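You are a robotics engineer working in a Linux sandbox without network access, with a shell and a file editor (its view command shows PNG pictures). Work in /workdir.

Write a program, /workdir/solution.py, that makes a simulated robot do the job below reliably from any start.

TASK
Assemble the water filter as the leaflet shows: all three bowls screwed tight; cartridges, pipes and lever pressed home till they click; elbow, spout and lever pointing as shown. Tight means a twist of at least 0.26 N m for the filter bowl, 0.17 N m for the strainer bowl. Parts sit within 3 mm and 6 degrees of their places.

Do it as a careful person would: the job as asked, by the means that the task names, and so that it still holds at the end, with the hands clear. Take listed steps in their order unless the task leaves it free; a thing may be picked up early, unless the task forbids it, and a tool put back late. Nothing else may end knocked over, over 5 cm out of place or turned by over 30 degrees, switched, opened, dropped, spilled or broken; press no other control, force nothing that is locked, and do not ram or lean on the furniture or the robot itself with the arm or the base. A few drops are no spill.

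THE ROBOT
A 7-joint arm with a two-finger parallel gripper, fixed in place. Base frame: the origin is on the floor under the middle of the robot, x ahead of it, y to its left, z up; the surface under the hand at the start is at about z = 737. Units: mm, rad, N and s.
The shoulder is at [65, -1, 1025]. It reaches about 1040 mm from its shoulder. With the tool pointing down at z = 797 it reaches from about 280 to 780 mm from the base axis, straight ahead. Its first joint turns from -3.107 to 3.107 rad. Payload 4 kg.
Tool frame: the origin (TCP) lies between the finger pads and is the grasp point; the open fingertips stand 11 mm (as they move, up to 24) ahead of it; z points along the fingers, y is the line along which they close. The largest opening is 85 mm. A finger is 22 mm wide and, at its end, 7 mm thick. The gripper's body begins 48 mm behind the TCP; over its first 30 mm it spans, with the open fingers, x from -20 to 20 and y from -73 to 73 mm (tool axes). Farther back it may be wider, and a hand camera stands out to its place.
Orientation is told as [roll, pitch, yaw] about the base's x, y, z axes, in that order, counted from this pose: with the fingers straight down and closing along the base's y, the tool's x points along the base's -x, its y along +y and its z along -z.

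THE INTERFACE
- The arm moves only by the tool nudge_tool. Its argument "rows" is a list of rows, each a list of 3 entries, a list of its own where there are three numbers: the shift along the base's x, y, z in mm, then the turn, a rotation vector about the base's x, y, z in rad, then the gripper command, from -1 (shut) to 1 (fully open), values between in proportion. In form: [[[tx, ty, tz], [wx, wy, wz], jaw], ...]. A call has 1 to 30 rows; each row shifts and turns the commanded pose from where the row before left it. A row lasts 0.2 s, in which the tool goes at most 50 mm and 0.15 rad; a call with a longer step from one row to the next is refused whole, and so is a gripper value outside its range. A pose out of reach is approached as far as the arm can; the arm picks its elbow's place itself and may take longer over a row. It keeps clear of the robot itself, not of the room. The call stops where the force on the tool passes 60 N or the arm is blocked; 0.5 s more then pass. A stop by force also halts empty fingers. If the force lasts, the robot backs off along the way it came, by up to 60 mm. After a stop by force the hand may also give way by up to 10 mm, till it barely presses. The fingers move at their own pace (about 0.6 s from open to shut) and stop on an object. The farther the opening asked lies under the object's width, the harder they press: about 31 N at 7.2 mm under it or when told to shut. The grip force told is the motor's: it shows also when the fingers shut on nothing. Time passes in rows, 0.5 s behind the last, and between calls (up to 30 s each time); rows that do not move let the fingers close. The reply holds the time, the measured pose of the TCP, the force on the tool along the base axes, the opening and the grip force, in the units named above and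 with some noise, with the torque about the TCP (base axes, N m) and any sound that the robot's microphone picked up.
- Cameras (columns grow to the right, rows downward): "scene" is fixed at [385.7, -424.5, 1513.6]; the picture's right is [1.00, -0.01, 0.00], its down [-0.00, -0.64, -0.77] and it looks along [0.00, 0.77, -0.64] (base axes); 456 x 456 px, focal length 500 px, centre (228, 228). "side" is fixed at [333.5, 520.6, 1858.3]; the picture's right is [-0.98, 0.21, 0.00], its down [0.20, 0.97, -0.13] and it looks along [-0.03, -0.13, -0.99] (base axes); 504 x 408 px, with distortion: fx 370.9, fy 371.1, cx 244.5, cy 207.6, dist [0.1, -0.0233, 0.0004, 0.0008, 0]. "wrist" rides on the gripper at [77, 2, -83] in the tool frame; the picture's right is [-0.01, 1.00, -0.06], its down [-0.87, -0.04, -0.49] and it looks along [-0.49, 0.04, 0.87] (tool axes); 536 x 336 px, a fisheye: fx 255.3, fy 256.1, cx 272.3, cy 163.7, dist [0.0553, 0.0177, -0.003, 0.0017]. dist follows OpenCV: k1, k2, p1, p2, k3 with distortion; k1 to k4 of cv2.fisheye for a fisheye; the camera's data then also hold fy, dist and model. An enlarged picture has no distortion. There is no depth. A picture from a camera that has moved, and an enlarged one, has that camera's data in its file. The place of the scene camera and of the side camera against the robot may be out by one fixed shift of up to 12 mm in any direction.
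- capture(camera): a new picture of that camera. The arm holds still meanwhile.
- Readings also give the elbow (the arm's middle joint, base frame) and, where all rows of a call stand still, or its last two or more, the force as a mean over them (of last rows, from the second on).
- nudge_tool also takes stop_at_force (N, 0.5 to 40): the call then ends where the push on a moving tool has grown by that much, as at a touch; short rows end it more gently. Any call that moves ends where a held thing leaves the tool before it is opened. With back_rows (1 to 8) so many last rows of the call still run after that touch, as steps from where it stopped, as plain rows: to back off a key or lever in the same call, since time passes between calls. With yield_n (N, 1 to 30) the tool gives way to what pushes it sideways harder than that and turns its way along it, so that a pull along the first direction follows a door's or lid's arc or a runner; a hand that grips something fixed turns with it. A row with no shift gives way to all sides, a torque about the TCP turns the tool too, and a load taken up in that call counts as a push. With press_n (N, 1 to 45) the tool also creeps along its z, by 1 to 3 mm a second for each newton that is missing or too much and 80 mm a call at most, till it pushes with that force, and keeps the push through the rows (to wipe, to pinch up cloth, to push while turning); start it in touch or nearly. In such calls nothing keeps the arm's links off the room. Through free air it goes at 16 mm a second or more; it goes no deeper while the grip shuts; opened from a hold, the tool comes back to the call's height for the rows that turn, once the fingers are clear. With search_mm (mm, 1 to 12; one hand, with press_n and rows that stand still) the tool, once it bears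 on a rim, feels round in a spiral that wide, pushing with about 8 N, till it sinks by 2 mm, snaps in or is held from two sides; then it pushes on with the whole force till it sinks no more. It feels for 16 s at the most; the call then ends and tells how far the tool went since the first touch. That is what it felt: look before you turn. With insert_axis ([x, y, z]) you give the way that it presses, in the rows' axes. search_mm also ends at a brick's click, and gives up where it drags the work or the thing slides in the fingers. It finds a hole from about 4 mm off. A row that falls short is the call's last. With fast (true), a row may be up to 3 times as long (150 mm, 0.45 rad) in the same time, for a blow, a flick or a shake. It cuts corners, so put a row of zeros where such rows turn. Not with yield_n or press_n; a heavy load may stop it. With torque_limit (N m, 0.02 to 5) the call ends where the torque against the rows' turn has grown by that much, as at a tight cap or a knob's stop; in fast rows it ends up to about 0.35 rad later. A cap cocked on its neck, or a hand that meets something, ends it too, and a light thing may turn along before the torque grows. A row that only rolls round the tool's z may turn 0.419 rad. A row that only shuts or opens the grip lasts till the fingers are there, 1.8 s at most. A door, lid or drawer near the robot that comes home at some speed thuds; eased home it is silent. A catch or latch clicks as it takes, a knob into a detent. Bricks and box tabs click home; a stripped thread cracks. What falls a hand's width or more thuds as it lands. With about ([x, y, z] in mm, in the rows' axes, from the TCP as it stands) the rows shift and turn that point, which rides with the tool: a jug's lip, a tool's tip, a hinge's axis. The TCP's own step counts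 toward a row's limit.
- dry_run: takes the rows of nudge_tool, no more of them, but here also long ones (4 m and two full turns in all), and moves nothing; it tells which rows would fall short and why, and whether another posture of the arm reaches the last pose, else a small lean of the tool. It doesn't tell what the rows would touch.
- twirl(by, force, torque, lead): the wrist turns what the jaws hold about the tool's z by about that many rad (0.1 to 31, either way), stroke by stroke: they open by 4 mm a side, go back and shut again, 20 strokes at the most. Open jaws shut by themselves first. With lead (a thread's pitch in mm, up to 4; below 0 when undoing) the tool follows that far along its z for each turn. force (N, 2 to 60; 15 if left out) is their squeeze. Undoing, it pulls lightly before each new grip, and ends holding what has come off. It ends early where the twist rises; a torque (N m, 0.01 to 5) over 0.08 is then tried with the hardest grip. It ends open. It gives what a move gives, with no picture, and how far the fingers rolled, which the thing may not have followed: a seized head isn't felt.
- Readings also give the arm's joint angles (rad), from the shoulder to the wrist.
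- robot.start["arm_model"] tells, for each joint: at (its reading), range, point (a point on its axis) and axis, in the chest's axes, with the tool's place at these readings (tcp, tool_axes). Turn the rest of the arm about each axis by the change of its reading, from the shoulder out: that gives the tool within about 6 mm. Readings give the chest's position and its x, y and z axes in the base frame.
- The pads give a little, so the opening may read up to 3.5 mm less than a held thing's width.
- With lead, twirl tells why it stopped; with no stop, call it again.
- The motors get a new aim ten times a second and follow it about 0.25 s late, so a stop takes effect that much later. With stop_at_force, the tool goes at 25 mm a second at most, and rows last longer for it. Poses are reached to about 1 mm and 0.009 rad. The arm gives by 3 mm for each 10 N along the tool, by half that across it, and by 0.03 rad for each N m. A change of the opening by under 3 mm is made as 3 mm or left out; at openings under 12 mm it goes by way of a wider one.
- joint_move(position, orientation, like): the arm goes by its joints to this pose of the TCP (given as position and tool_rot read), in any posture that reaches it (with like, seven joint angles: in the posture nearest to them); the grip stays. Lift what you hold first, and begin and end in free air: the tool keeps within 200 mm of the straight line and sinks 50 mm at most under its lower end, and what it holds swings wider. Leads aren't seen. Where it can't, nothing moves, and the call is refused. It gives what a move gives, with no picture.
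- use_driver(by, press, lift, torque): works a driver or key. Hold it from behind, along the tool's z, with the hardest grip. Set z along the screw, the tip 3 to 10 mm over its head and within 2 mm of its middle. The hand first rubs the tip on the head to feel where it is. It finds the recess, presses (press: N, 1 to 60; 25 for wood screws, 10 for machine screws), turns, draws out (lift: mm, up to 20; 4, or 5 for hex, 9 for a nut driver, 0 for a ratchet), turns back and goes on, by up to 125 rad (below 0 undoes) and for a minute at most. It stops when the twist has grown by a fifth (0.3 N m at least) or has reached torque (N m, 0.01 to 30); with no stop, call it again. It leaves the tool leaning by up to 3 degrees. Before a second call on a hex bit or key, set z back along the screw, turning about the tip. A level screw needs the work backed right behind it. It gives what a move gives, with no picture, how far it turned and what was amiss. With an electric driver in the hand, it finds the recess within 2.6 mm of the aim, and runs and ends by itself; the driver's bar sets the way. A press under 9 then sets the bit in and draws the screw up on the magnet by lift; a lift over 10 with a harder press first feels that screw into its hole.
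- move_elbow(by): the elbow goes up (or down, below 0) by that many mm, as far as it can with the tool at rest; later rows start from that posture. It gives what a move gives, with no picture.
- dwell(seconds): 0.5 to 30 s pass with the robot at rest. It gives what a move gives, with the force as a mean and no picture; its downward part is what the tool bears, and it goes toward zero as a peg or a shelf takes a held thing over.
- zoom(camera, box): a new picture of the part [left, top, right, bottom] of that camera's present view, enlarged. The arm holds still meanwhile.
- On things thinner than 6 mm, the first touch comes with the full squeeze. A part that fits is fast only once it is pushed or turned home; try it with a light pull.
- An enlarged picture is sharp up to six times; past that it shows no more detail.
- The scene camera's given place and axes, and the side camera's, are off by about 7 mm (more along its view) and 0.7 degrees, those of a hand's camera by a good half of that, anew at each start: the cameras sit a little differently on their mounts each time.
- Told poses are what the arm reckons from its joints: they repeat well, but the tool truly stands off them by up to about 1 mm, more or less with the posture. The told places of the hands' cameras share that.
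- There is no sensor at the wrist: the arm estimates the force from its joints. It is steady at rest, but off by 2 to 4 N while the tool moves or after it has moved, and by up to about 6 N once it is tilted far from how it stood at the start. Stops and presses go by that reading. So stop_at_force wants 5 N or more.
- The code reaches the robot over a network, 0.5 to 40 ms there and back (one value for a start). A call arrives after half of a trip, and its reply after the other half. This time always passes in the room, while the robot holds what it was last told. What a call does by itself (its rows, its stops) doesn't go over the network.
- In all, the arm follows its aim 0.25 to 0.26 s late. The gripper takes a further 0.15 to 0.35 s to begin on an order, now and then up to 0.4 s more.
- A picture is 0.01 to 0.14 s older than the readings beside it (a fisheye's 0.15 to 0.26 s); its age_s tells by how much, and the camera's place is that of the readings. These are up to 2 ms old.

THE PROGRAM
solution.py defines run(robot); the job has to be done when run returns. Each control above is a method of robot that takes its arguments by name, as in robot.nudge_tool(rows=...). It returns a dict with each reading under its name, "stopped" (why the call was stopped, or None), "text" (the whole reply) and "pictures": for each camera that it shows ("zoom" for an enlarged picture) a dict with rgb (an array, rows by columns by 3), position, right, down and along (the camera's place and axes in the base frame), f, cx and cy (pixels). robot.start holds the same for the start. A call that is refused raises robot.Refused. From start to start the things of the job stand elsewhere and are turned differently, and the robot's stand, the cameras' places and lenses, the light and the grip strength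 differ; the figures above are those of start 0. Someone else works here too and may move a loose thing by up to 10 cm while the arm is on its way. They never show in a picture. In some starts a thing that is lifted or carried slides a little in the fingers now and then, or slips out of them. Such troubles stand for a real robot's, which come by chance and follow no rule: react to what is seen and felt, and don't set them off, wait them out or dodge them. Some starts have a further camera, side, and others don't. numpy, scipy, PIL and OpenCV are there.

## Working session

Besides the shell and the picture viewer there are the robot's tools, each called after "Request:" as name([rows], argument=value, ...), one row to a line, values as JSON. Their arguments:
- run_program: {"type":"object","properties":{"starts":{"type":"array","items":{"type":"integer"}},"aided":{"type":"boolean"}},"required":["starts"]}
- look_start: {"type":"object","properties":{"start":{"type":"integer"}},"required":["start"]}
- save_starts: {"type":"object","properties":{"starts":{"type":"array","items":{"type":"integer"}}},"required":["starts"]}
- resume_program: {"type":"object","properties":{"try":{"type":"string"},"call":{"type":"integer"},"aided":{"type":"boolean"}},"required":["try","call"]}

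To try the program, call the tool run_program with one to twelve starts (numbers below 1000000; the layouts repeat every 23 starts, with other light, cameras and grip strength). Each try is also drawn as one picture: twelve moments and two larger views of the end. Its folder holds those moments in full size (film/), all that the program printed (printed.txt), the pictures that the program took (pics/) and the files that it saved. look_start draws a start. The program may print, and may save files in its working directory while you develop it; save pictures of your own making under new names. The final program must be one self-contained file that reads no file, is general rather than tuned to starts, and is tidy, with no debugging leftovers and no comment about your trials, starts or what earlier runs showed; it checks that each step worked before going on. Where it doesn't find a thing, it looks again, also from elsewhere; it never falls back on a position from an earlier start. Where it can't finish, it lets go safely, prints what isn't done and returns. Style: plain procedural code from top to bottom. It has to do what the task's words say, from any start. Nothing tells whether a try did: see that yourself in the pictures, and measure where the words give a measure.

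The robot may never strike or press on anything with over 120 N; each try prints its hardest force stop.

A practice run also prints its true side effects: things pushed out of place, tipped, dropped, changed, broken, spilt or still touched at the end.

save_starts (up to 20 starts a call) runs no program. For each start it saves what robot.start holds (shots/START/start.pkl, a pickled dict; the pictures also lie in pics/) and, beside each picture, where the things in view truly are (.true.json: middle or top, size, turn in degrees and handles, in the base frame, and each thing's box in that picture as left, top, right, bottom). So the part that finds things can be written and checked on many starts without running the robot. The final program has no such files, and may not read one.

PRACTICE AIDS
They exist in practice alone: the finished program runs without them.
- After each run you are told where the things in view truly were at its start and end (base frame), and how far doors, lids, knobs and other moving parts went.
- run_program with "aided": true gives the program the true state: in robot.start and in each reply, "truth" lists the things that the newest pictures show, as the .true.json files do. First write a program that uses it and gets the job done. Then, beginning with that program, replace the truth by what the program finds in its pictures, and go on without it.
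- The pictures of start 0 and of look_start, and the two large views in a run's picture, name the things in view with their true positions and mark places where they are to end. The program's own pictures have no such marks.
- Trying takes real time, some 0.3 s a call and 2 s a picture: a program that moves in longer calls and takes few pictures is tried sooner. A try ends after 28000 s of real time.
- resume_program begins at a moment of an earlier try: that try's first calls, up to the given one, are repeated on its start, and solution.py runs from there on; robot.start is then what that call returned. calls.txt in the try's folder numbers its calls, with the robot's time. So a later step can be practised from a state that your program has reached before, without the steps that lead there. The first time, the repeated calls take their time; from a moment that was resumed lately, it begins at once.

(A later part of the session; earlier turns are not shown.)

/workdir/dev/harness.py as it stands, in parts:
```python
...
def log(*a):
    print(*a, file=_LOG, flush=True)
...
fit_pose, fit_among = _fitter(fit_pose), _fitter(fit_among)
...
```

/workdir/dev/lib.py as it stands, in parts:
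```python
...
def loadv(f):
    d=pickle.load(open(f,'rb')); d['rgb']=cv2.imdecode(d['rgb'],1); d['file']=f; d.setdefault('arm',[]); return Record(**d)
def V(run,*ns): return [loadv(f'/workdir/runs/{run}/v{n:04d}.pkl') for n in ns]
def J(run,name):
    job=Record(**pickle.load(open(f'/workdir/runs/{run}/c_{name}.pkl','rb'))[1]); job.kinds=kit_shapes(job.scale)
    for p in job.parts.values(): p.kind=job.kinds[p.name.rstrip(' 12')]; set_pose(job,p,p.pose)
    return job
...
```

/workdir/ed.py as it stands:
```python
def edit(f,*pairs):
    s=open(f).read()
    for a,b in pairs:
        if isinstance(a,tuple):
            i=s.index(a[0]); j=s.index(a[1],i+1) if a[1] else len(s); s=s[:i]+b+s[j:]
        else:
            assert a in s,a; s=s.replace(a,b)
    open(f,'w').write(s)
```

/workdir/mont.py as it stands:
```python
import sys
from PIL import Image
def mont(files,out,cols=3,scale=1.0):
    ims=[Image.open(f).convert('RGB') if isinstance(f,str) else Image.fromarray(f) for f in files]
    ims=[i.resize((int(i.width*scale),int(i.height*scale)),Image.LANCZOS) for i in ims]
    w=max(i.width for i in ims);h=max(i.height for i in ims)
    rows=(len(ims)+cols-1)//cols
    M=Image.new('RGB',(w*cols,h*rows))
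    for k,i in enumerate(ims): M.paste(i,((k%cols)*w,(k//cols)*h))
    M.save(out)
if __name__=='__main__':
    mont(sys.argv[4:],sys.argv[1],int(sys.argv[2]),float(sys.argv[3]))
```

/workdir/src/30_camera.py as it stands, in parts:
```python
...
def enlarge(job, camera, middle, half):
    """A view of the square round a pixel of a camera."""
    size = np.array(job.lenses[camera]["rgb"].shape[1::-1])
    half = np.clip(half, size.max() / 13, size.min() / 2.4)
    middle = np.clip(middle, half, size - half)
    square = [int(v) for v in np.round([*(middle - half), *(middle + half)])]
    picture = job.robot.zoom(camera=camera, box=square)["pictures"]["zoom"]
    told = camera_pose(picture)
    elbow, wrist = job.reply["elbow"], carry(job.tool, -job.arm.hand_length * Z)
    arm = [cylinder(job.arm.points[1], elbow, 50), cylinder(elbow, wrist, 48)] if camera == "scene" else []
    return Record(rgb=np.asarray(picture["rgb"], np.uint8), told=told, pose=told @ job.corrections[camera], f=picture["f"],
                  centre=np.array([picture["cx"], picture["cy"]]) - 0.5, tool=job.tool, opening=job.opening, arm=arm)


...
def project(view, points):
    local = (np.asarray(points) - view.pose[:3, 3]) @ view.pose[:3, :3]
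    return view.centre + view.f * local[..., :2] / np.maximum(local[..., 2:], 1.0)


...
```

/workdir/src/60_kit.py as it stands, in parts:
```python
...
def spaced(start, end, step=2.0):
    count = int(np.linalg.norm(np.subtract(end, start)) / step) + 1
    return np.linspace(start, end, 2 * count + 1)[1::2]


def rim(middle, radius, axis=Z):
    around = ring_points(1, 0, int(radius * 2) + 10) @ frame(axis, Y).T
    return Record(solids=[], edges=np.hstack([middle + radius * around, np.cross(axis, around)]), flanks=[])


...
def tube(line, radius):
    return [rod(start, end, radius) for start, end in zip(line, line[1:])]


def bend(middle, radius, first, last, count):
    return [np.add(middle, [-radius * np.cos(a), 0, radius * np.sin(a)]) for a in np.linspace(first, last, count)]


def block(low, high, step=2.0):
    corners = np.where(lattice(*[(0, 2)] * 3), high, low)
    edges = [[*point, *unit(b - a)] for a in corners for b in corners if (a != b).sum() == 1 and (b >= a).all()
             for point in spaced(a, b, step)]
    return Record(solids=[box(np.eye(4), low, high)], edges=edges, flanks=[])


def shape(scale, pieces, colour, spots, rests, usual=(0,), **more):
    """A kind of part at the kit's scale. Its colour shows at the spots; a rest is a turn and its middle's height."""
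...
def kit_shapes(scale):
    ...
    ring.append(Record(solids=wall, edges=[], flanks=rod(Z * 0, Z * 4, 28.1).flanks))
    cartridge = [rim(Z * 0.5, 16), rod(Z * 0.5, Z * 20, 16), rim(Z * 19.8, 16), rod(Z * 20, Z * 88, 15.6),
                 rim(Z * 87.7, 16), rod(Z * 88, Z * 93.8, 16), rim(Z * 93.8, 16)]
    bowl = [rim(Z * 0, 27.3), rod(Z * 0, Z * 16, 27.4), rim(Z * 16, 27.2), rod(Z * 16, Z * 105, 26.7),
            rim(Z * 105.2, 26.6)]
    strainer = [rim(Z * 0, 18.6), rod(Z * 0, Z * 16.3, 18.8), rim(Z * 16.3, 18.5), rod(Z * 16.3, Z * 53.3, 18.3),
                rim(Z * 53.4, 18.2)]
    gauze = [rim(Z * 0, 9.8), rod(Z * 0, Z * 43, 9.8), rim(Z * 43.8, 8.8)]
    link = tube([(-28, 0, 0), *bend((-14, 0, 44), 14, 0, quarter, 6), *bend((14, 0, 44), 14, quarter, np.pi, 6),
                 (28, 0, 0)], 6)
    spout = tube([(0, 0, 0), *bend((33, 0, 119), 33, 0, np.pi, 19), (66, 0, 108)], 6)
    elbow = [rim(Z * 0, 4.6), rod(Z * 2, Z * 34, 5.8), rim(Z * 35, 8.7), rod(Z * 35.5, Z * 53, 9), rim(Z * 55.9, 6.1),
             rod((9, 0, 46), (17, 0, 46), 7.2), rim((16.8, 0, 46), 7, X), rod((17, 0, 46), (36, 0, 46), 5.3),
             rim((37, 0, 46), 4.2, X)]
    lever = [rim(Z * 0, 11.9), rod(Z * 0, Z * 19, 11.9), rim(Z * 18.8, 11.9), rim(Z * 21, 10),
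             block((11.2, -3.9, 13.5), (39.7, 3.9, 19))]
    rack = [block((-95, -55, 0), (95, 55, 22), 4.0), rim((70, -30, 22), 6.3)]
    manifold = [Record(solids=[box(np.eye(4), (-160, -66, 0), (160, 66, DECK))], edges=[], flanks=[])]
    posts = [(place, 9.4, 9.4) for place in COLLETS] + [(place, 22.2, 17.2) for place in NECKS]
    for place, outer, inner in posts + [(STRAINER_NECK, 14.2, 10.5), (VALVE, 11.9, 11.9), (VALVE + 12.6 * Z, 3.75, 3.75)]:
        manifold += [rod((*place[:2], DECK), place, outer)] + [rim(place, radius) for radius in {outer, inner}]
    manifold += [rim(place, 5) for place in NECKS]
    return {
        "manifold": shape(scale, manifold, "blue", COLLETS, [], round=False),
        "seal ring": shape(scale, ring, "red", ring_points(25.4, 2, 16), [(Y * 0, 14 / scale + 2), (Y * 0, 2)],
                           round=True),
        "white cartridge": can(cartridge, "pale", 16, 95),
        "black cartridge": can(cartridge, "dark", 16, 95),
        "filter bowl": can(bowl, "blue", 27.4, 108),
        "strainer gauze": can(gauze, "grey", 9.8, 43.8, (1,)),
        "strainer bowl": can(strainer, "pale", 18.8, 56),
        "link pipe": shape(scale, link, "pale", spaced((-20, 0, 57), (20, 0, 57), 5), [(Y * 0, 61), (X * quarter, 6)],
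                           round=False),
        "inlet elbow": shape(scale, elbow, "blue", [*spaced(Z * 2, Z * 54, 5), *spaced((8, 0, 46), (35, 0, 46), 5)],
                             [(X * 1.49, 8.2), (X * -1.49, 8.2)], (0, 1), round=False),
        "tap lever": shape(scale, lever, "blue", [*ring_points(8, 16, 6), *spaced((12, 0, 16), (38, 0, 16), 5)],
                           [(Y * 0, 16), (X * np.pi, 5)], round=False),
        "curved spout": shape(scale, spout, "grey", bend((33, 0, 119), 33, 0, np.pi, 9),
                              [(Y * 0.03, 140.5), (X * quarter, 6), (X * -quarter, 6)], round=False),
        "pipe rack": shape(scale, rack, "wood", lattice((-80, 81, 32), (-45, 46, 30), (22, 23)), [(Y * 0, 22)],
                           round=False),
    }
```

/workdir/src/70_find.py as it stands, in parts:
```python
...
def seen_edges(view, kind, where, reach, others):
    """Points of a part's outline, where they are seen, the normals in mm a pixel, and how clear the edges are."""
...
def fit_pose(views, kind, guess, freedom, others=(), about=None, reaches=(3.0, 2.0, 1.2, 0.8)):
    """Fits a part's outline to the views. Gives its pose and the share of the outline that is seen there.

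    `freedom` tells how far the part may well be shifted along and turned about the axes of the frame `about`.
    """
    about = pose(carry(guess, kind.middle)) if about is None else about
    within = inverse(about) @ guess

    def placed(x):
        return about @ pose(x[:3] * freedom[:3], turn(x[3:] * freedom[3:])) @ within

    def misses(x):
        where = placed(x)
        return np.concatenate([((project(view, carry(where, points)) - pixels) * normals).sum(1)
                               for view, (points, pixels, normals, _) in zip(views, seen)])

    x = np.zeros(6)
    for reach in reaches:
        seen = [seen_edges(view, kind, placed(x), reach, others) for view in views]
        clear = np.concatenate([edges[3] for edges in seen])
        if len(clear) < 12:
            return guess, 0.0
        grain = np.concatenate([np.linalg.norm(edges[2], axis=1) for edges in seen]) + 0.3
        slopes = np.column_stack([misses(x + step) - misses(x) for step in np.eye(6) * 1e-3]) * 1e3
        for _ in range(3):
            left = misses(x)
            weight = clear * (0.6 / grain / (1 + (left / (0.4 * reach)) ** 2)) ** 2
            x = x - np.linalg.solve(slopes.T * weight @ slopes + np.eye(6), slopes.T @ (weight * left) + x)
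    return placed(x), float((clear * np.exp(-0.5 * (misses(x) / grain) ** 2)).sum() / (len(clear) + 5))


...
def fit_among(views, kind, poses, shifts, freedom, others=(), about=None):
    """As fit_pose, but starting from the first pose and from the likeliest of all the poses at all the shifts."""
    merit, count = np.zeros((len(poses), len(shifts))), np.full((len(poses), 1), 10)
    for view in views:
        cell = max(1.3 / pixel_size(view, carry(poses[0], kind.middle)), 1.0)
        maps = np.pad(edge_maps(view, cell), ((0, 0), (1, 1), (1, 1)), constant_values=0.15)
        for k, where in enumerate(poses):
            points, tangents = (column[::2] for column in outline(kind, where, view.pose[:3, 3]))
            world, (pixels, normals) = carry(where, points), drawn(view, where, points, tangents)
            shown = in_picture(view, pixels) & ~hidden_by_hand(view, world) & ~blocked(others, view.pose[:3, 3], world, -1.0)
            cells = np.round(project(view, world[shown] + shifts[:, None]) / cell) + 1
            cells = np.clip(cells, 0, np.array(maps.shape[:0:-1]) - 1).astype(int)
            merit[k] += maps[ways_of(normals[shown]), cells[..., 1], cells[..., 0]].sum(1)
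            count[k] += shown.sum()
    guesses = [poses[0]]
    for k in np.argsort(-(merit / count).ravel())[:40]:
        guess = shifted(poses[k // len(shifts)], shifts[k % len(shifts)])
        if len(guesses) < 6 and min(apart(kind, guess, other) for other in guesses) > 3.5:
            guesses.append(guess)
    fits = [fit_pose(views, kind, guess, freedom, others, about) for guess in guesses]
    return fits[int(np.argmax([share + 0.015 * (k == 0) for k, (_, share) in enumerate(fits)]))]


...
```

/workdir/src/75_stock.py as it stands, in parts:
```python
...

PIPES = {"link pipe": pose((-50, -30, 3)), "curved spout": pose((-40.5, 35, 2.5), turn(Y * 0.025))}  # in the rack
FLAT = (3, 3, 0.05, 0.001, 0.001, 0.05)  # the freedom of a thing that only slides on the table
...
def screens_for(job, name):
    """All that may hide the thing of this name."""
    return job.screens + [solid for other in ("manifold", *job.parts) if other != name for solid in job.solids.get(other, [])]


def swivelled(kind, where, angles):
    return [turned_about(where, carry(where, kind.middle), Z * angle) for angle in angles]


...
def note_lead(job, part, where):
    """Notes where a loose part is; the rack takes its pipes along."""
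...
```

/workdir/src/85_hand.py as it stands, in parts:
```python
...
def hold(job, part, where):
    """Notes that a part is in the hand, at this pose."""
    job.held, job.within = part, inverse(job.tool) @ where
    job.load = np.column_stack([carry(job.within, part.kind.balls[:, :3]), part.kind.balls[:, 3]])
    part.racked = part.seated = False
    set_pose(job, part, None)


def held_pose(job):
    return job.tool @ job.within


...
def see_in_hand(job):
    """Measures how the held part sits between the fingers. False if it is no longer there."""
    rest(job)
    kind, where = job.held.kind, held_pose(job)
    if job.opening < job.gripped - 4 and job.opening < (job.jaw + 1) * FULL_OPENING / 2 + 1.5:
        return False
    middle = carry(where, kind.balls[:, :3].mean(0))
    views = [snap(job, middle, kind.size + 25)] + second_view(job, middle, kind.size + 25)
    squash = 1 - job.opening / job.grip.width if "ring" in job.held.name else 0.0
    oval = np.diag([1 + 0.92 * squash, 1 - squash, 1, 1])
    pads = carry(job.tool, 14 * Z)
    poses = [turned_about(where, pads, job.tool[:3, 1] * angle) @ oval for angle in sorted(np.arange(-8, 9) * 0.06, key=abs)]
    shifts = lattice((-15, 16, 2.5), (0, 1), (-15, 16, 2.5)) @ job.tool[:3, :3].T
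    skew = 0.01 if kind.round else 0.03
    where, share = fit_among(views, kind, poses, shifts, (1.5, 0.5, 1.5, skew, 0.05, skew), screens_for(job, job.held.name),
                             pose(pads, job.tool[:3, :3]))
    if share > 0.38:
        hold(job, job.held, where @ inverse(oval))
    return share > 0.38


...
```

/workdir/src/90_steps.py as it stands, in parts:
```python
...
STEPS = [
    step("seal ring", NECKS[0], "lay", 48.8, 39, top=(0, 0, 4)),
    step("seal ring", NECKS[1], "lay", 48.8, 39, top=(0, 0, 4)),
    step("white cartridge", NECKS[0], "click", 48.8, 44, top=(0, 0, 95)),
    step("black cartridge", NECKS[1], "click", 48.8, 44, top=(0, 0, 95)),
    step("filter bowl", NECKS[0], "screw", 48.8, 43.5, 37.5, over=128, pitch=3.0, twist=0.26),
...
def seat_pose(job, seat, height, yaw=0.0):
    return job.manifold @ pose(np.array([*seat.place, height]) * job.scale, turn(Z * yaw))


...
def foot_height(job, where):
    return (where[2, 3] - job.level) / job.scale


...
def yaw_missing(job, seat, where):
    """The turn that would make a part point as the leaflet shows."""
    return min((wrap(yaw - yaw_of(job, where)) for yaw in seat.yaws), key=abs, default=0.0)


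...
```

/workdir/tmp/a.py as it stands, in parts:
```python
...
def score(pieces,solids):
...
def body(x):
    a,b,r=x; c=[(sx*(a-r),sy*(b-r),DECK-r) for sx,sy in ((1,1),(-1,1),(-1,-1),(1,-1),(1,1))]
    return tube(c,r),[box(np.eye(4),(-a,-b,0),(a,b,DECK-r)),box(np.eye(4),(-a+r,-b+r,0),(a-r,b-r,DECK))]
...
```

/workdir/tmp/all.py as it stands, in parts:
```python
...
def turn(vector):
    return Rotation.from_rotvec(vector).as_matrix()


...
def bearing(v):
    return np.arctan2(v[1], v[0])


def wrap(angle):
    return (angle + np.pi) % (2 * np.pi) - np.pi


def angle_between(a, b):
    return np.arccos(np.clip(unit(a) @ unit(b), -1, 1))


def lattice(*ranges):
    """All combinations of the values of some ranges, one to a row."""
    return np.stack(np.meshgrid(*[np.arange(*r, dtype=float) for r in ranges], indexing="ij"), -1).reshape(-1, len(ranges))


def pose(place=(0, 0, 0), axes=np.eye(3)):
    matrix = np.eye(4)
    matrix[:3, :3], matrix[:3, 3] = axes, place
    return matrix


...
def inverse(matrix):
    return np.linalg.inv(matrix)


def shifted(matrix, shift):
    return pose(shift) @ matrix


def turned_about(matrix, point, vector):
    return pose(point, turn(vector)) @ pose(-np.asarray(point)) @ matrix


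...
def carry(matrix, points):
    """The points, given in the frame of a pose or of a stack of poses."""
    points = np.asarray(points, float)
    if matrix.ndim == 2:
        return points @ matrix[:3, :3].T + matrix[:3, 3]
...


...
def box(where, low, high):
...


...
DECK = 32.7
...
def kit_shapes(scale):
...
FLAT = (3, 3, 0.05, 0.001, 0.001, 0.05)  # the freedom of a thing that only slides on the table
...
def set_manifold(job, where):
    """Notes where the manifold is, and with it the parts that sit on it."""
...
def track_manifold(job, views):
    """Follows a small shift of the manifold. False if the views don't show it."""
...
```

View /workdir/tmp/m.png

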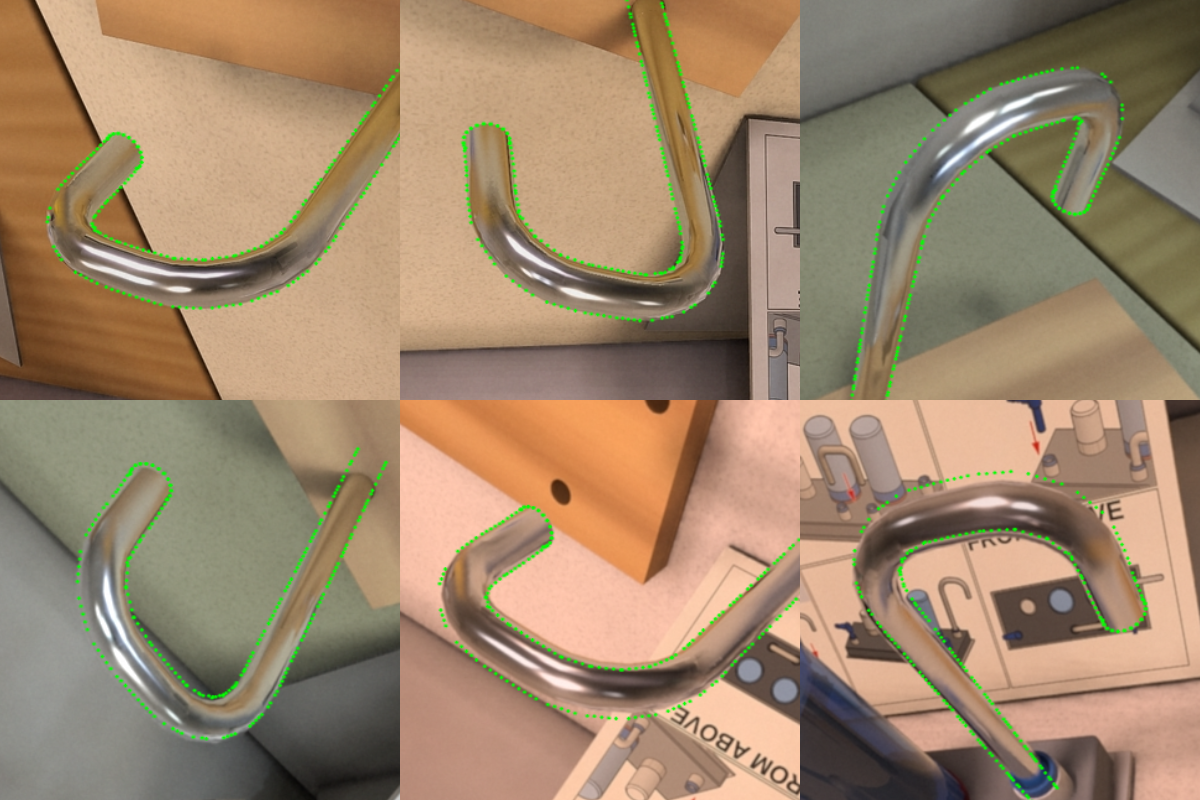

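```bash
cd /workdir && cat > tmp/e.py <<'E'
exec(open('ed.py').read())
edit('src/60_kit.py',
(('    link = tube(','    elbow = ['),'''    link = tube([(-28, 0, 0), *bend((-14, 0, 42), 14, 0, quarter, 6), *bend((14, 0, 42), 14, quarter, np.pi, 6),
                 (28, 0, 0)], 5.9) + 2 * [rim(X * -28, 5.8), rim(X * 28, 5.8)]
    spout = tube([(0, 0, 0), *bend((30, 0, 120), 30, 0, quarter, 9), *bend((42, 0, 128), 22, quarter, np.pi, 7),
                  (64, 0, 108)], 5.9) + 3 * [rim(Z * 0, 5.8), rim((64, 0, 108), 5.8)]
'''),
('spaced((-20, 0, 57), (20, 0, 57), 5), [(Y * 0, 61)','spaced((-20, 0, 55), (20, 0, 55), 5), [(Y * 0, 59)'),
('bend((33, 0, 119), 33, 0, np.pi, 9)','bend((32, 0, 119), 32, 0, np.pi, 9)'),('(Y * 0.03, 140.5)','(Y * 0.025, 140)'))
edit('src/75_stock.py',('pose((-50, -30, 3))','pose((-50, -30, 4))'),('(-40.5, 35, 2.5)','(-40.5, 35, 4)'))
E
python tmp/e.py; cat > tmp/c.py <<'E'
exec(open('dev/lib.py').read())
import re
for nm,k in (('curved spout',11),('link pipe',8)):
  sets=[]
  for s in (0,1,2,3,5,7):
    run='017_start%d'%s; job=J(run,str(k)); log=open(f'runs/{run}/log.txt').read().split(f'checkpoint {k} ')[1].split('== check')[0]
    for what in ('inspect','examine'):
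        if what=='examine' and k==11 and s in (0,3,5): continue
        vs=V(run,*eval(re.findall(r'fit %s v(\[.*?\])'%what,log)[0 if what=='inspect' else -1]))
        note_lead(job,job.parts['pipe rack'],job.parts['pipe rack'].pose)
        if what=='examine': job.manifold=J(run,'8').manifold
        w=seat_pose(job,STEPS[k],DECK) if what=='examine' else job.parts[nm].pose
        kd=job.kinds[nm]; others=screens_for(job,nm)
        w,q=fit_among(vs,kd,swivelled(kd,w,[0,-.1,.1]),lattice((-9,10,3),(-9,10,3),(0,1)),(10,10,1,.03,.03,.3),others)
        t=[t for t in vs[0].truth if nm in t['name']][0]; sets.append([job,vs,w,others])
        print(nm,what,s,'q %.2f foot %.1f yaw err %.1f tilt %.1f/%d'%(q,foot_height(job,w),np.degrees(wrap(2*(bearing(w[:3,0])-np.radians(t['yaw']))))/2,np.degrees(angle_between(w[:3,2],Z)),t['tilt']), (inverse(job.parts['pipe rack'].pose if what=='inspect' else job.manifold)@w)[:2,3]/job.scale)
def kind(x,s):
    h,R,r=x; q=np.pi/2
    return shape(s,tube([(-h,0,0),*bend((R-h,0,56-R),R,0,q,6),*bend((h-R,0,56-R),R,q,np.pi,6),(h,0,0)],r),'grey',[Z*55],[],round=False)
sc=lambda x:np.array([fit_pose(vs,kind(x,job.scale),w,(10,10,1,.03,.03,.3),o)[1] for job,vs,w,o in sets])
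x0=np.array([28,14,5.9])
for i,ds in ((0,(0,-.5,.5)),(1,(-2,-1,1,2,3)),(2,(-.2,.2))):
    for d in ds: x=x0.copy(); x[i]+=d; q=sc(x); print(x,'%.3f'%q.mean())
E
time OMP_NUM_THREADS=1 python tmp/c.py
cat > tmp/a2.py <<'E'
exec(open('tmp/a.py').read().split('for a in (154')[0])
def sides(x,which):
    p,s=body(x); return p[which::2],s
for which,nm in ((0,'long'),(1,'short')):
    for d in (-1,-.5,0,.5,1,1.5,2): print(nm,d,[round(float(score(*sides((153+d,61+d,r),which))[0]),2) for r in (2,3,4)])
sol=body((153,61,3))[1]
for which in (0,1):
  for d in (-1,-.5,0,.5):
    row=[]
    for t in (0,2,3,4,5):
        e=block((-160-d,-66-d,t),(160+d,66+d,t+.01),5); e.solids=[]; e.edges=[x for x in e.edges if abs(x[3+which])>.5]; row.append(round(float(score([e],sol)[0]),2))
    print(which,d,row)
E
time OMP_NUM_THREADS=1 python tmp/a2.py
```

```text
curved spout inspect 0 q 0.87 foot 4.0 yaw err -0.4 tilt 1.6/2 [-40.24  34.31]
curved spout inspect 1 q 0.80 foot 4.1 yaw err -0.2 tilt 1.9/2 [-41.11  35.15]
curved spout examine 1 q 0.75 foot 33.5 yaw err -0.7 tilt 1.2/0 [132.89  32.51]
curved spout inspect 2 q 0.72 foot 3.8 yaw err 0.5 tilt 1.5/2 [-40.48  35.4 ]
curved spout examine 2 q 0.79 foot 33.0 yaw err 0.6 tilt 0.5/0 [134.3   35.54]
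curved spout inspect 3 q 0.61 foot 4.1 yaw err -0.5 tilt 1.8/2 [-41.15  36.7 ]
curved spout inspect 5 q 0.86 foot 3.9 yaw err 1.0 tilt 1.8/2 [-40.37  34.2 ]
curved spout inspect 7 q 0.83 foot 4.2 yaw err 0.1 tilt 1.6/2 [-40.03  34.87]
curved spout examine 7 q 0.82 foot 33.2 yaw err -0.4 tilt 0.3/0 [133.77  33.65]
link pipe inspect 0 q 0.93 foot 3.8 yaw err -0.5 tilt 0.5/0 [-49.72 -30.37]
link pipe examine 0 q 0.93 foot 33.2 yaw err 0.5 tilt 0.2/0 [ 28.86 -43.06]
link pipe inspect 1 q 0.92 foot 3.8 yaw err -0.4 tilt 0.1/0 [-50.17 -30.01]
link pipe examine 1 q 0.89 foot 32.9 yaw err -0.3 tilt 0.3/0 [ 28.74 -43.11]
link pipe inspect 2 q 0.88 foot 3.3 yaw err 0.2 tilt 0.1/0 [-50.27 -29.68]
link pipe examine 2 q 0.89 foot 33.0 yaw err 0.4 tilt 0.2/0 [ 29.01 -42.82]
link pipe inspect 3 q 0.90 foot 3.5 yaw err 0.2 tilt 0.2/0 [-50.08 -28.98]
link pipe examine 3 q 0.80 foot 32.5 yaw err -0.3 tilt 0.3/0 [ 29.99 -42.16]
link pipe inspect 5 q 0.80 foot 3.6 yaw err 1.0 tilt 0.3/0 [-49.79 -29.66]
link pipe examine 5 q 0.87 foot 33.4 yaw err 0.5 tilt 0.2/0 [ 28.81 -43.85]
link pipe inspect 7 q 0.92 foot 4.1 yaw err -0.1 tilt 0.4/0 [-49.56 -30.32]
link pipe examine 7 q 0.90 foot 33.2 yaw err -0.1 tilt 0.6/0 [ 29.21 -43.67]
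[28.  14.   5.9] 0.886
[27.5 14.   5.9] 0.800
[28.5 14.   5.9] 0.835
[28.  12.   5.9] 0.842
[28.  13.   5.9] 0.877
[28.  15.   5.9] 0.871
[28.  16.   5.9] 0.829
[28.  17.   5.9] 0.778
[28.  14.   5.7] 0.839
[28.  14.   6.1] 0.855
99
long -1 [0.26, 0.2, 0.22]
long -0.5 [0.51, 0.37, 0.24]
long 0 [0.52, 0.55, 0.45]
long 0.5 [0.3, 0.41, 0.53]
long 1 [0.19, 0.24, 0.33]
long 1.5 [0.16, 0.17, 0.19]
long 2 [0.14, 0.14, 0.14]
short -1 [0.28, 0.17, 0.13]
short -0.5 [0.45, 0.29, 0.18]
short 0 [0.48, 0.45, 0.32]
short 0.5 [0.28, 0.44, 0.45]
short 1 [0.13, 0.24, 0.39]
short 1.5 [0.07, 0.12, 0.22]
short 2 [0.05, 0.07, 0.12]
0 -1 [0.43, 0.42, 0.39, 0.35, 0.32]
0 -0.5 [0.53, 0.46, 0.46, 0.47, 0.48]
0 0 [0.33, 0.45, 0.5, 0.55, 0.56]
0 0.5 [0.33, 0.38, 0.37, 0.35, 0.32]
1 -1 [0.2, 0.38, 0.54, 0.58, 0.42]
1 -0.5 [0.27, 0.34, 0.38, 0.52, 0.63]
1 0 [0.24, 0.24, 0.27, 0.27, 0.36]
1 0.5 [0.21, 0.12, 0.14, 0.19, 0.32]
real	0m20.252s
user	0m19.486s
sys	0m0.748s

real	0m16.503s
user	0m16.185s
sys	0m0.308s
```

```bash
cd /workdir; cat > tmp/e.py <<'E'
exec(open('ed.py').read())
edit('src/60_kit.py',
(('    manifold = [Record(','    posts = '),'''    brink = tube([(150.4 * x, 58.4 * y, DECK - 2.5) for x, y in ((1, 1), (-1, 1), (-1, -1), (1, -1), (1, 1))], 2.5)
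    plate = block((-159.4, -65.9, 0), (159.4, 65.9, 4.8), 6.0)
    manifold = [Record(solids=plate.solids + [box(np.eye(4), (-152.6, -60.6, 0), (152.6, 60.6, DECK - 0.3))],
                       edges=[edge for edge in plate.edges if edge[2] > 4],
                       flanks=[flank for side in brink for flank in side.flanks[::2]])]
'''))
E
python tmp/e.py; cat > dev/t_track.py <<'E'
exec(open('dev/lib.py').read())
import re
for run in sys.argv[1:]:
    log=open(f'runs/{run}/log.txt').read(); out=[]
    job0=J(run,'0'); m=job0.manifold
    for k in range(12):
        if not os.path.exists(f'runs/{run}/c_{k}.pkl'): break
        job=J(run,str(k)); set_manifold(job,m); seg=log.split(f'checkpoint {k} ')[1].split('== check')[0]; row=[]
        for ns in re.findall(r'fit track_manifold v(\[.*?\])',seg)[:3]:
            vs=V(run,*eval(ns)); kind=job.kinds['manifold']
            track_manifold(job,vs); m=job.manifold; q=fit_pose(vs,kind,m,FLAT,screens_for(job,'manifold'))[1]
            t=[t for t in vs[0].truth if 'manif' in t['name']]
            if t: row.append('%.2f/%.1f/%.1f'%(q,np.linalg.norm(m[:2,3]-t[0]['centre'][:2]),np.degrees(wrap(bearing(m[:3,0])-np.radians(t[0]['yaw'])))))
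        out.append('%d: '%k+' '.join(row))
    print(run,' | '.join(out[4:]))
E
(OMP_NUM_THREADS=1 python dev/t_track.py 017_start0 017_start1 017_start2 & OMP_NUM_THREADS=1 python dev/t_track.py 017_start3 017_start5 017_start7; wait); grep -n "kinds\[.manifold\|solids\[.manifold" src/*.py | cut -c1-150
```

```text
017_start0 4: 0.73/0.9/-0.5 0.84/0.2/0.5 0.83/0.0/0.5 | 5: 0.75/0.2/0.6 0.83/0.3/0.5 0.86/0.2/0.5 | 6: 0.77/0.5/0.5 0.82/0.2/0.5 | 7: 0.74/0.3/0.6 0.84/0.3/0.6 0.84/0.4/0.6 | 8: 0.67/0.3/0.1 0.78/0.1/0.5 | 9: 0.73/1.5/0.2 0.80/0.3/0.5 0.74/0.2/0.5 | 10: 0.73/0.2/0.4 0.78/0.4/0.5 | 11: 0.69/0.3/0.5 0.77/0.9/0.3 0.76/1.1/0.5
017_start1 4: 0.67/0.3/0.3 0.71/0.2/0.1 0.72/0.4/0.1 | 5: 0.71/0.3/0.2 0.73/0.7/0.2 0.74/0.3/0.1 | 6: 0.72/0.6/0.1 0.74/0.9/0.1 | 7: 0.73/0.4/0.2 0.77/0.6/0.1 0.77/0.3/-0.0 | 8: 0.70/0.7/-0.1 0.71/0.9/-0.5 | 9: 0.69/0.8/0.1 0.79/0.2/-0.2 0.80/0.5/-0.5 | 10: 0.71/0.2/-0.3 0.68/0.5/-0.2 0.78/0.1/-0.4 | 11: 0.70/0.2/-0.4 0.69/0.7/-0.6
017_start2 4: 0.67/0.5/0.3 0.74/0.7/0.4 0.73/0.3/0.4 | 5: 0.74/0.5/0.4 0.74/0.6/0.4 0.78/0.6/-0.5 | 6: 0.72/0.2/-0.6 0.75/0.2/-0.6 | 7: 0.75/0.6/-0.7 0.78/0.5/0.3 0.75/0.3/0.3 | 8: 0.71/0.5/0.1 0.69/0.5/0.4 0.68/0.3/0.4 | 9: 0.67/0.7/0.2 0.79/0.3/0.3 0.84/0.8/0.3 | 10: 0.80/0.7/0.3 0.77/0.5/0.3 0.76/0.6/0.4 | 11: 0.68/1.5/0.1 0.74/1.7/0.2
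017_start3 4: 0.68/0.9/-0.2 0.76/1.3/-0.2 0.75/1.3/-0.2 | 5: 0.68/1.2/-0.2 0.73/1.0/-0.1 0.75/1.1/-0.1 | 6: 0.67/1.3/-0.1 0.73/1.3/-0.1 | 7: 0.67/1.5/-0.2 0.73/2.1/-0.1 0.73/2.2/-0.1 | 8: 0.69/1.2/-0.2 0.73/2.7/-0.4 | 9: 0.55/2.8/1.1 0.83/1.4/-0.2 0.77/2.1/-0.2 | 10: 0.71/2.2/-0.6 0.71/1.0/-0.2 0.78/1.0/-0.2 | 11: 0.67/1.4/-0.1 0.68/1.7/-0.0 0.68/2.1/-0.1
017_start5 4: 0.68/1.2/0.2 0.74/0.3/0.3 0.73/0.4/0.1 | 5: 0.66/0.4/-0.1 0.74/0.3/0.1 0.76/0.8/0.0 | 6: 0.74/0.6/-0.2 0.70/0.7/-0.0 | 7: 0.73/1.1/-0.4 0.72/0.9/0.2 0.74/0.4/0.4 | 8: 0.71/0.9/0.2 0.73/0.5/0.2 | 9: 0.69/0.1/0.0 0.82/0.4/0.5 0.80/1.0/0.5 | 10: 0.67/0.8/0.5 0.78/1.5/0.6 | 11: 0.68/0.8/0.5 0.68/2.4/-0.2 0.67/2.0/-0.1
017_start7 4: 0.80/0.2/0.0 0.73/0.4/0.1 0.71/0.4/0.1 | 5: 0.80/0.0/0.0 0.74/0.5/0.1 0.75/0.5/0.2 | 6: 0.77/0.2/0.0 0.74/0.2/0.1 | 7: 0.75/0.2/0.0 0.75/0.2/0.2 0.76/0.4/0.2 | 8: 0.74/0.2/0.1 0.71/0.1/-0.1 | 9: 0.62/1.1/-0.2 0.80/0.2/0.1 0.82/0.2/0.1 | 10: 0.76/0.5/0.1 0.78/0.5/0.1 0.77/1.0/0.3 | 11: 0.73/0.6/0.1 0.71/0.7/0.2 0.66/0.3/0.2
src/75_stock.py:35:    job.solids["manifold"] = solids_at(job.kinds["manifold"], where)
src/75_stock.py:40:    kind = job.kinds["manifold"]
src/75_stock.py:50:    kind = job.kinds["manifold"]
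src/75_stock.py:67:    kind, told = job.kinds["manifold"], camera_pose(job.lenses["scene"])
src/75_stock.py:81:    others = job.screens + job.solids["manifold"] if part.name == "pipe rack" else screens_for(job, part.name)
```

```bash
cd /workdir && cat > tmp/c.py <<'E'
exec(open('dev/lib.py').read())
import re
nm='curved spout'
def rest(job,s=0): pass
for s in (0,1,2,3,5,7):
    run='017_start%d'%s; job=J(run,'11'); log=open(f'runs/{run}/log.txt').read().split('checkpoint 11 ')[1]
    head=log.split('fit see_in_hand')[0]
    vs=V(run,*eval(re.findall(r'fit inspect v(\[.*?\])',head)[-1])); kd=job.kinds[nm]; part=job.parts[nm]
    w=part.pose; t=[t for t in vs[0].truth if nm in t['name']][0]; w=shifted(w,(t['centre']-carry(w,np.array([32,0,78])*job.scale))*[1,1,0]+1.5*Z)
    w,q=fit_among(vs,kd,swivelled(kd,w,[0,-.1,.1,.2,.3]),lattice((-9,10,3),(-9,10,3),(0,1)),(10,10,1,.03,.03,.3),screens_for(job,nm))
    tool=V(run,*eval(re.findall(r'fit reach_for v(\[.*?\])',head)[-1]))[0].tool.copy()
    tool[:3,3]=eval(re.findall(r"stop_at_force': 9.*? p=(\[.*?\])",head)[-1]); within=inverse(tool)@w
    for ns in re.findall(r'fit see_in_hand v(\[.*?\])',log.split('> put_on')[0])[:3]:
        vs=V(run,*eval(ns)); job.tool,job.opening=vs[0].tool,vs[0].opening; job.gripped=job.opening; job.jaw=-1
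        hold(job,part,job.tool@within); snap=lambda *a:vs[0]; second_view=lambda *a:vs[1:]
        t=[t for t in vs[0].truth if nm in t['name']][0]
        def rep(w): return '%s tilt %.1f/%d yaw %.1f'%((carry(w,np.array([32,0,78.3])*job.scale)-t['centre']).round(1),np.degrees(angle_between(w[:3,2],Z)),t['tilt'],np.degrees(wrap(bearing(w[:3,0])-np.radians(t['yaw']))))
        p=held_pose(job); ok=see_in_hand(job); f=held_pose(job)
        print(s,ns,'prior',rep(p),'fit',ok,rep(f),'foot d',(f[:3,3]-p[:3,3]).round(1),'q %.2f %.2f'%(fit_pose(vs,kd,p,(.3,.3,.3,.003,.003,.003),screens_for(job,nm))[1],fit_pose(vs,kd,f,(.3,.3,.3,.003,.003,.003),screens_for(job,nm))[1]))
E
time OMP_NUM_THREADS=1 python tmp/c.py
```

```text
0 [721, 722] prior [-0.3  0.6  0. ] tilt 0.2/1 yaw -0.2 fit True [ 0.9 -0.5  2.3] tilt 0.2/1 yaw -0.5 foot d [ 0.7 -1.3  2.2] q 0.63 0.72
0 [725, 726] prior [-0.3  0.4 -0.1] tilt 5.4/5 yaw 0.0 fit True [-0.2  0.3  0.3] tilt 5.6/5 yaw -0.2 foot d [-0.2 -0.   0.3] q 0.76 0.76
0 [729, 730] prior [-0.5  0.5  0.1] tilt 1.6/2 yaw 0.0 fit True [ 0.5 -0.6  2.4] tilt 1.3/2 yaw -0.1 foot d [ 0.5 -1.   2.2] q 0.65 0.72
1 [722, 723] prior [0.2 1.1 0.3] tilt 0.6/0 yaw -0.6 fit True [1.3 0.5 1.1] tilt 0.8/0 yaw 0.4 foot d [ 0.1 -1.5  0.8] q 0.69 0.84
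2 [972, 973] prior [ 0.1 -0.4  0. ] tilt 1.1/1 yaw 0.5 fit True [ 0.7 -0.4 -0.5] tilt 1.1/1 yaw 0.6 foot d [ 0.7  0.8 -0.4] q 0.61 0.72
2 [976, 977] prior [-0.3 -0.3  0.4] tilt 1.5/1 yaw 0.1 fit True [ 0.2 -0.2 -0.1] tilt 0.8/1 yaw 0.4 foot d [ 0.2  0.9 -0.3] q 0.65 0.73
3 [756, 757] prior [0.3 1.4 0.2] tilt 0.0/1 yaw 0.6 fit True [ 0.   1.1 -0.3] tilt 3.2/1 yaw -0.1 foot d [ 3.2  2.7 -0.8] q 0.59 0.74
3 [760, 761] prior [ 0.4  1.8 -0.6] tilt 5.9/5 yaw 0.3 fit True [-0.1  1.2 -0.9] tilt 2.6/5 yaw 0.6 foot d [ 3.3  1.5 -1. ] q 0.59 0.79
3 [770, 771] prior [ 0.2  1.3 -0.8] tilt 6.2/6 yaw 0.2 fit True [-0.3  0.9 -1.3] tilt 4.3/6 yaw 0.2 foot d [ 2.1  0.7 -1.1] q 0.65 0.75
5 [661, 662] prior [-0.   0.2 -0.1] tilt 0.4/0 yaw -0.4 fit True [-1.2  0.5  4. ] tilt 0.4/0 yaw -0.5 foot d [-1.6 -0.1  4.1] q 0.56 0.72
5 [665, 666] prior [ 0.8  0.4 -0.1] tilt 4.6/4 yaw -0.0 fit True [-0.4  0.3  4. ] tilt 4.6/4 yaw -0.3 foot d [-1.7 -0.6  4. ] q 0.56 0.73
5 [676, 677] prior [ 0.3 -0.1 -0.4] tilt 4.8/4 yaw -0.5 fit True [-0.9 -0.1  3.8] tilt 4.5/4 yaw -0.7 foot d [-1.6 -0.8  4. ] q 0.53 0.74
7 [684, 685] prior [ 0.4 -0.7 -0.7] tilt 0.6/0 yaw -0.6 fit True [ 0.2 -0.5 -1. ] tilt 0.7/0 yaw -0.7 foot d [-0.5  0.8 -0.1] q 0.65 0.67
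real	0m14.887s
user	0m14.248s
sys	0m0.619s
```

```bash
cd /workdir && cat > tmp/e.py <<'E'
exec(open('ed.py').read())
edit('src/70_find.py',
(('    `freedom` tells how far','        clear = np.concatenate'),'''    `freedom` tells how far the part may well be shifted along and turned about the axes of the frame `about`.
    Each view may also be off a little as a whole, by its `play`.
    """
    about = pose(carry(guess, kind.middle)) if about is None else about
    within = inverse(about) @ guess

    def placed(x):
        return about @ pose(x[:3] * freedom[:3], turn(x[3:6] * freedom[3:])) @ within

    def as_seen(x):
        where = placed(x)
        return [(view, shifted(where, view.pose[:3, :2] @ off * view.play)) for view, off in zip(views, x[6:].reshape(-1, 2))]

    def misses(x):
        return np.concatenate([((project(view, carry(where, points)) - pixels) * normals).sum(1)
                               for (view, where), (points, pixels, normals, _) in zip(as_seen(x), seen)])

    x = np.zeros(6 + 2 * len(views))
    for reach in reaches:
        seen = [seen_edges(view, kind, where, reach, others) for view, where in as_seen(x)]
'''),
('slopes = np.column_stack([misses(x + step) - misses(x) for step in np.eye(6) * 1e-3]) * 1e3','slopes = (np.array([misses(x + step) for step in np.eye(len(x)) * 1e-3]) - misses(x)).T * 1e3'),
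('@ slopes + np.eye(6),','@ slopes + np.eye(len(x)),'))
edit('src/30_camera.py',('opening=job.opening, arm=arm)','opening=job.opening, arm=arm,\n                  play={"wrist": 0.25, "scene": 1.2}[camera])'))
edit('dev/lib.py',("d.setdefault('arm',[]);","d.setdefault('arm',[]); d['play']=1.2 if d.get('camera')=='scene' else .25;"))
E
python tmp/e.py; time OMP_NUM_THREADS=1 python tmp/c.py; grep -n "fit_pose\|fit_among" src/*.py | cut -c1-170
```

```text
0 [721, 722] prior [-0.3  0.6 -0. ] tilt 0.2/1 yaw -0.2 fit True [-0.1  0.4  0.2] tilt 0.5/1 yaw -0.5 foot d [ 0.4 -0.8  0.4] q 0.69 0.71
0 [725, 726] prior [-0.3  0.4 -0.1] tilt 5.4/5 yaw -0.0 fit True [-0.2  0.5  0. ] tilt 5.5/5 yaw -0.5 foot d [-0.2 -0.   0.1] q 0.76 0.78
0 [729, 730] prior [-0.5  0.5  0. ] tilt 1.6/2 yaw -0.0 fit True [-0.5  0.3  0.3] tilt 1.9/2 yaw -0.1 foot d [ 0.2 -0.5  0.5] q 0.73 0.74
1 [722, 723] prior [0.3 1.  0.4] tilt 0.7/0 yaw -0.6 fit True [1.1 0.4 0.9] tilt 0.9/0 yaw 0.1 foot d [-0.1 -1.6  0.6] q 0.70 0.85
2 [972, 973] prior [ 0.1 -0.4 -0. ] tilt 1.1/1 yaw 0.5 fit True [ 0.6 -0.3 -0.7] tilt 1.5/1 yaw 0.6 foot d [ 0.4  1.3 -0.3] q 0.65 0.71
2 [976, 977] prior [-0.3 -0.3  0.4] tilt 1.5/1 yaw 0.1 fit True [ 0.3 -0.  -0.2] tilt 0.6/1 yaw 0.4 foot d [ 0.4  1.4 -0.3] q 0.70 0.73
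3 [756, 757] prior [0.5 1.3 0.3] tilt 0.3/1 yaw 1.1 fit True [-0.1  0.8 -0.2] tilt 3.2/1 yaw 0.1 foot d [ 3.2  2.4 -1. ] q 0.64 0.76
3 [760, 761] prior [ 0.5  1.6 -0.4] tilt 5.7/5 yaw 0.8 fit True [-0.1  1.2 -0.6] tilt 2.9/5 yaw 0.6 foot d [ 3.2  1.2 -1. ] q 0.61 0.79
3 [770, 771] prior [ 0.3  1.1 -0.6] tilt 6.1/6 yaw 0.7 fit True [-0.3  0.7 -1. ] tilt 4.8/6 yaw -0.3 foot d [ 1.9  0.2 -1.1] q 0.62 0.74
5 [661, 662] prior [-0.1  0.2 -0.2] tilt 0.3/0 yaw -0.4 fit True [-1.3  0.9  2.2] tilt 1.2/0 yaw -0.3 foot d [-0.1 -1.2  1.5] q 0.66 0.76
5 [665, 666] prior [ 0.7  0.4 -0.1] tilt 4.6/4 yaw -0.1 fit True [-0.4  0.9  0.5] tilt 2.7/4 yaw 0.1 foot d [ 0.  -1.9 -0.6] q 0.64 0.77
5 [676, 677] prior [ 0.2 -0.1 -0.5] tilt 4.8/4 yaw -0.6 fit True [-0.3 -0.3  0.9] tilt 4.0/4 yaw -0.4 foot d [-0.5 -1.4  0.9] q 0.61 0.76
7 [684, 685] prior [ 0.4 -0.7 -0.7] tilt 0.6/0 yaw -0.7 fit True [ 0.  -0.7 -0.8] tilt 0.6/0 yaw -0.9 foot d [-0.4  0.4  0. ] q 0.70 0.70
src/70_find.py:40:def fit_pose(views, kind, guess, freedom, others=(), about=None, reaches=(3.0, 2.0, 1.2, 0.8)):
src/70_find.py:95:def fit_among(views, kind, poses, shifts, freedom, others=(), about=None):
src/70_find.py:96:    """As fit_pose, but starting from the first pose and from the likeliest of all the poses at all the shifts."""
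src/70_find.py:114:    fits = [fit_pose(views, kind, guess, freedom, others, about) for guess in guesses]
src/70_find.py:188:            fitted, share = fit_pose([view], kind, where, ON_TABLE, others, reaches=(1.5 * grain, grain, 1.0))
src/75_stock.py:41:    where, share = fit_among(views, kind, swivelled(kind, job.manifold, (0, -0.03, 0.03, -0.06, 0.06)),
src/75_stock.py:55:            where, share = fit_among([view], kind, swivelled(kind, job.manifold, np.arange(-0.8, 0.8, 0.03)),
src/75_stock.py:71:        where, share = fit_among(views, kind, [job.manifold], shifts, (3, 3, 6, 0.006, 0.006, 0.006),
src/75_stock.py:145:        fits.append(fit_among(views, kind, swivelled(kind, part.pose, flip + np.array([0, -0.1, 0.1, -0.2, 0.2])),
src/75_stock.py:163:                if fit_pose([view], part.kind, part.pose, ON_TABLE, others)[1] < 0.38:
src/85_hand.py:50:    seen, share = fit_pose([view], part.kind, where, (0.7, 0.7, 0.01, 0.001, 0.001, 0.02), screens_for(job, part.name))
src/85_hand.py:89:    where, share = fit_among(views, kind, poses, shifts, (1.5, 0.5, 1.5, skew, 0.05, skew), screens_for(job, job.held.name),
src/90_steps.py:160:    where, share = fit_among(views, part.kind, poses, shifts, (1, 1, 3, 0.03, 0.03, 0.1), screens_for(job, part.name),
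real	0m14.718s
user	0m14.163s
sys	0m0.552s
```

```bash
cd /workdir && cat > tmp/e.py <<'E'
exec(open('ed.py').read())
edit('src/30_camera.py',('play={"wrist": 0.25, "scene": 1.2}[camera])','play=1.2 * job.scene_aligned if camera == "scene" else 0.25)'))
edit('src/70_find.py',('for other in guesses) > 3.5','for other in guesses) > 2.8'),('len(guesses) < 6 and','len(guesses) < 7 and'))
edit('src/85_hand.py',
(('    pads = carry(job.tool, 14 * Z)','    if share > 0.38:'),'''    pads, others = job.tool @ pose(14 * Z), screens_for(job, job.held.name)
    poses = [turned_about(where, pads[:3, 3], pads[:3, 1] * 0.06 * k) @ oval for k in sorted(range(-8, 9), key=abs)]
    poses += [] if kind.round else [where @ pose(axes=turn(Z * 0.08 * k)) for k in (-3, -2, -1, 1, 2, 3)]
    shifts = lattice((-15, 16, 2.5), (0, 1), (-15, 16, 2.5)) @ pads[:3, :3].T
    skew = 0.01 if kind.round else 0.03
    stayed = fit_pose(views, kind, poses[0], (0.8, 0.5, 0.8, skew, 0.6 / kind.size, skew), others, pads)
    slid = fit_among(views, kind, poses, shifts, (1.5, 0.5, 1.5, skew, 0.05, skew), others, pads)
    where, share = slid if slid[1] > stayed[1] + 0.04 else stayed
'''))
E
python tmp/e.py; time OMP_NUM_THREADS=1 python tmp/c.py | cut -d' ' -f1-3,10-
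cat > tmp/d.py <<'E'
exec(open('dev/lib.py').read())
def rest(job,s=0): pass
print({k:round(v.size) for k,v in kit_shapes(1).items()})
for run,nm,k,ns in (('017_start1','tap lever',10,(688,689)),('017_start0','inlet elbow',9,(644,645))):
    job=J(run,str(k)); job.manifold=J(run,'8').manifold; vs=V(run,*ns); part=job.parts[nm]
    job.tool,job.opening=vs[0].tool,vs[0].opening; job.gripped=job.opening; job.jaw=-1
    snap=lambda *a:vs[0]; second_view=lambda *a:vs[1:]
    for d in (0,.05,.1,.2,-.1):
        hold(job,part,seat_pose(job,STEPS[k],STEPS[k].rest_at,STEPS[k].yaws[0]+d)); see_in_hand(job)
        print(nm,d,np.degrees(yaw_missing(job,STEPS[k],held_pose(job))))
E
OMP_NUM_THREADS=1 python tmp/d.py
```

```text
0 [721, 722] tilt 0.2/1 yaw -0.2 fit True [-0.1  0.5  0. ] tilt 0.1/1 yaw -0.6 foot d [-0.1 -0.5  0.1] q 0.69 0.70
0 [725, 726] 5.4/5 yaw -0.0 fit True [-0.2  0.5 -0.1] tilt 5.4/5 yaw -0.4 foot d [-0.1 -0.1  0.1] q 0.76 0.77
0 [729, 730] ] tilt 1.6/2 yaw -0.0 fit True [-0.3  0.3  0.1] tilt 1.7/2 yaw -0.3 foot d [ 0.  -0.4  0.1] q 0.73 0.74
1 [722, 723] 0.7/0 yaw -0.6 fit True [0.9 0.7 0.7] tilt 0.8/0 yaw 0.3 foot d [-0.2 -1.5  0.3] q 0.70 0.84
2 [972, 973] tilt 1.1/1 yaw 0.5 fit True [ 0.7  0.  -0.2] tilt 0.8/1 yaw 0.9 foot d [ 1.2  1.2 -0.2] q 0.65 0.71
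2 [976, 977] 1.5/1 yaw 0.1 fit True [0.3 0.2 0.3] tilt 1.1/1 yaw 0.6 foot d [ 1.1  1.1 -0.1] q 0.70 0.72
3 [756, 757] 0.6/1 yaw 0.7 fit True [0.5 1.  1.1] tilt 0.7/1 yaw 0.7 foot d [ 1.3 -0.6 -0.1] q 0.65 0.67
3 [760, 761] tilt 5.6/5 yaw 0.4 fit True [-0.1  1.1 -0.5] tilt 2.8/5 yaw 0.6 foot d [ 3.1  0.9 -1.3] q 0.65 0.78
3 [770, 771] tilt 5.9/6 yaw 0.3 fit True [ 0.5  1.4 -2.1] tilt 4.3/6 yaw -0.0 foot d [ 2.9  1.1 -2.6] q 0.63 0.77
5 [661, 662] 0.3/0 yaw -0.4 fit True [-1.3  0.9  2.2] tilt 1.2/0 yaw -0.3 foot d [-0.1 -1.2  1.5] q 0.66 0.76
5 [665, 666] tilt 4.6/4 yaw -0.1 fit True [-0.4  0.9  0.5] tilt 2.7/4 yaw 0.1 foot d [ 0.  -1.9 -0.6] q 0.64 0.77
5 [676, 677] 4.8/4 yaw -0.6 fit True [-0.3 -0.3  0.9] tilt 4.0/4 yaw -0.4 foot d [-0.5 -1.4  0.9] q 0.61 0.76
7 [684, 685] 0.6/0 yaw -0.7 fit True [ 0.1 -0.7 -0.8] tilt 0.6/0 yaw -0.9 foot d [-0.3  0.2 -0. ] q 0.70 0.71
{'manifold': 201, 'seal ring': 28, 'white cartridge': 50, 'black cartridge': 50, 'filter bowl': 61, 'strainer gauze': 24, 'strainer bowl': 34, 'link pipe': 64, 'inlet elbow': 36, 'tap lever': 29, 'curved spout': 142, 'pipe rack': 112}
tap lever 0 -4.638746540306161
tap lever 0.05 -3.6540429926715277
tap lever 0.1 -5.716348713509162
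tap lever 0.2 -6.3390868274662475
tap lever -0.1 -6.63411193910451
inlet elbow 0 -3.6936749053430558
inlet elbow 0.05 -3.0641338905767292
inlet elbow 0.1 -4.085282529436172
inlet elbow 0.2 -4.471378012461647
inlet elbow -0.1 -3.4071298638164262
real	0m16.705s
user	0m16.215s
sys	0m0.488s
```

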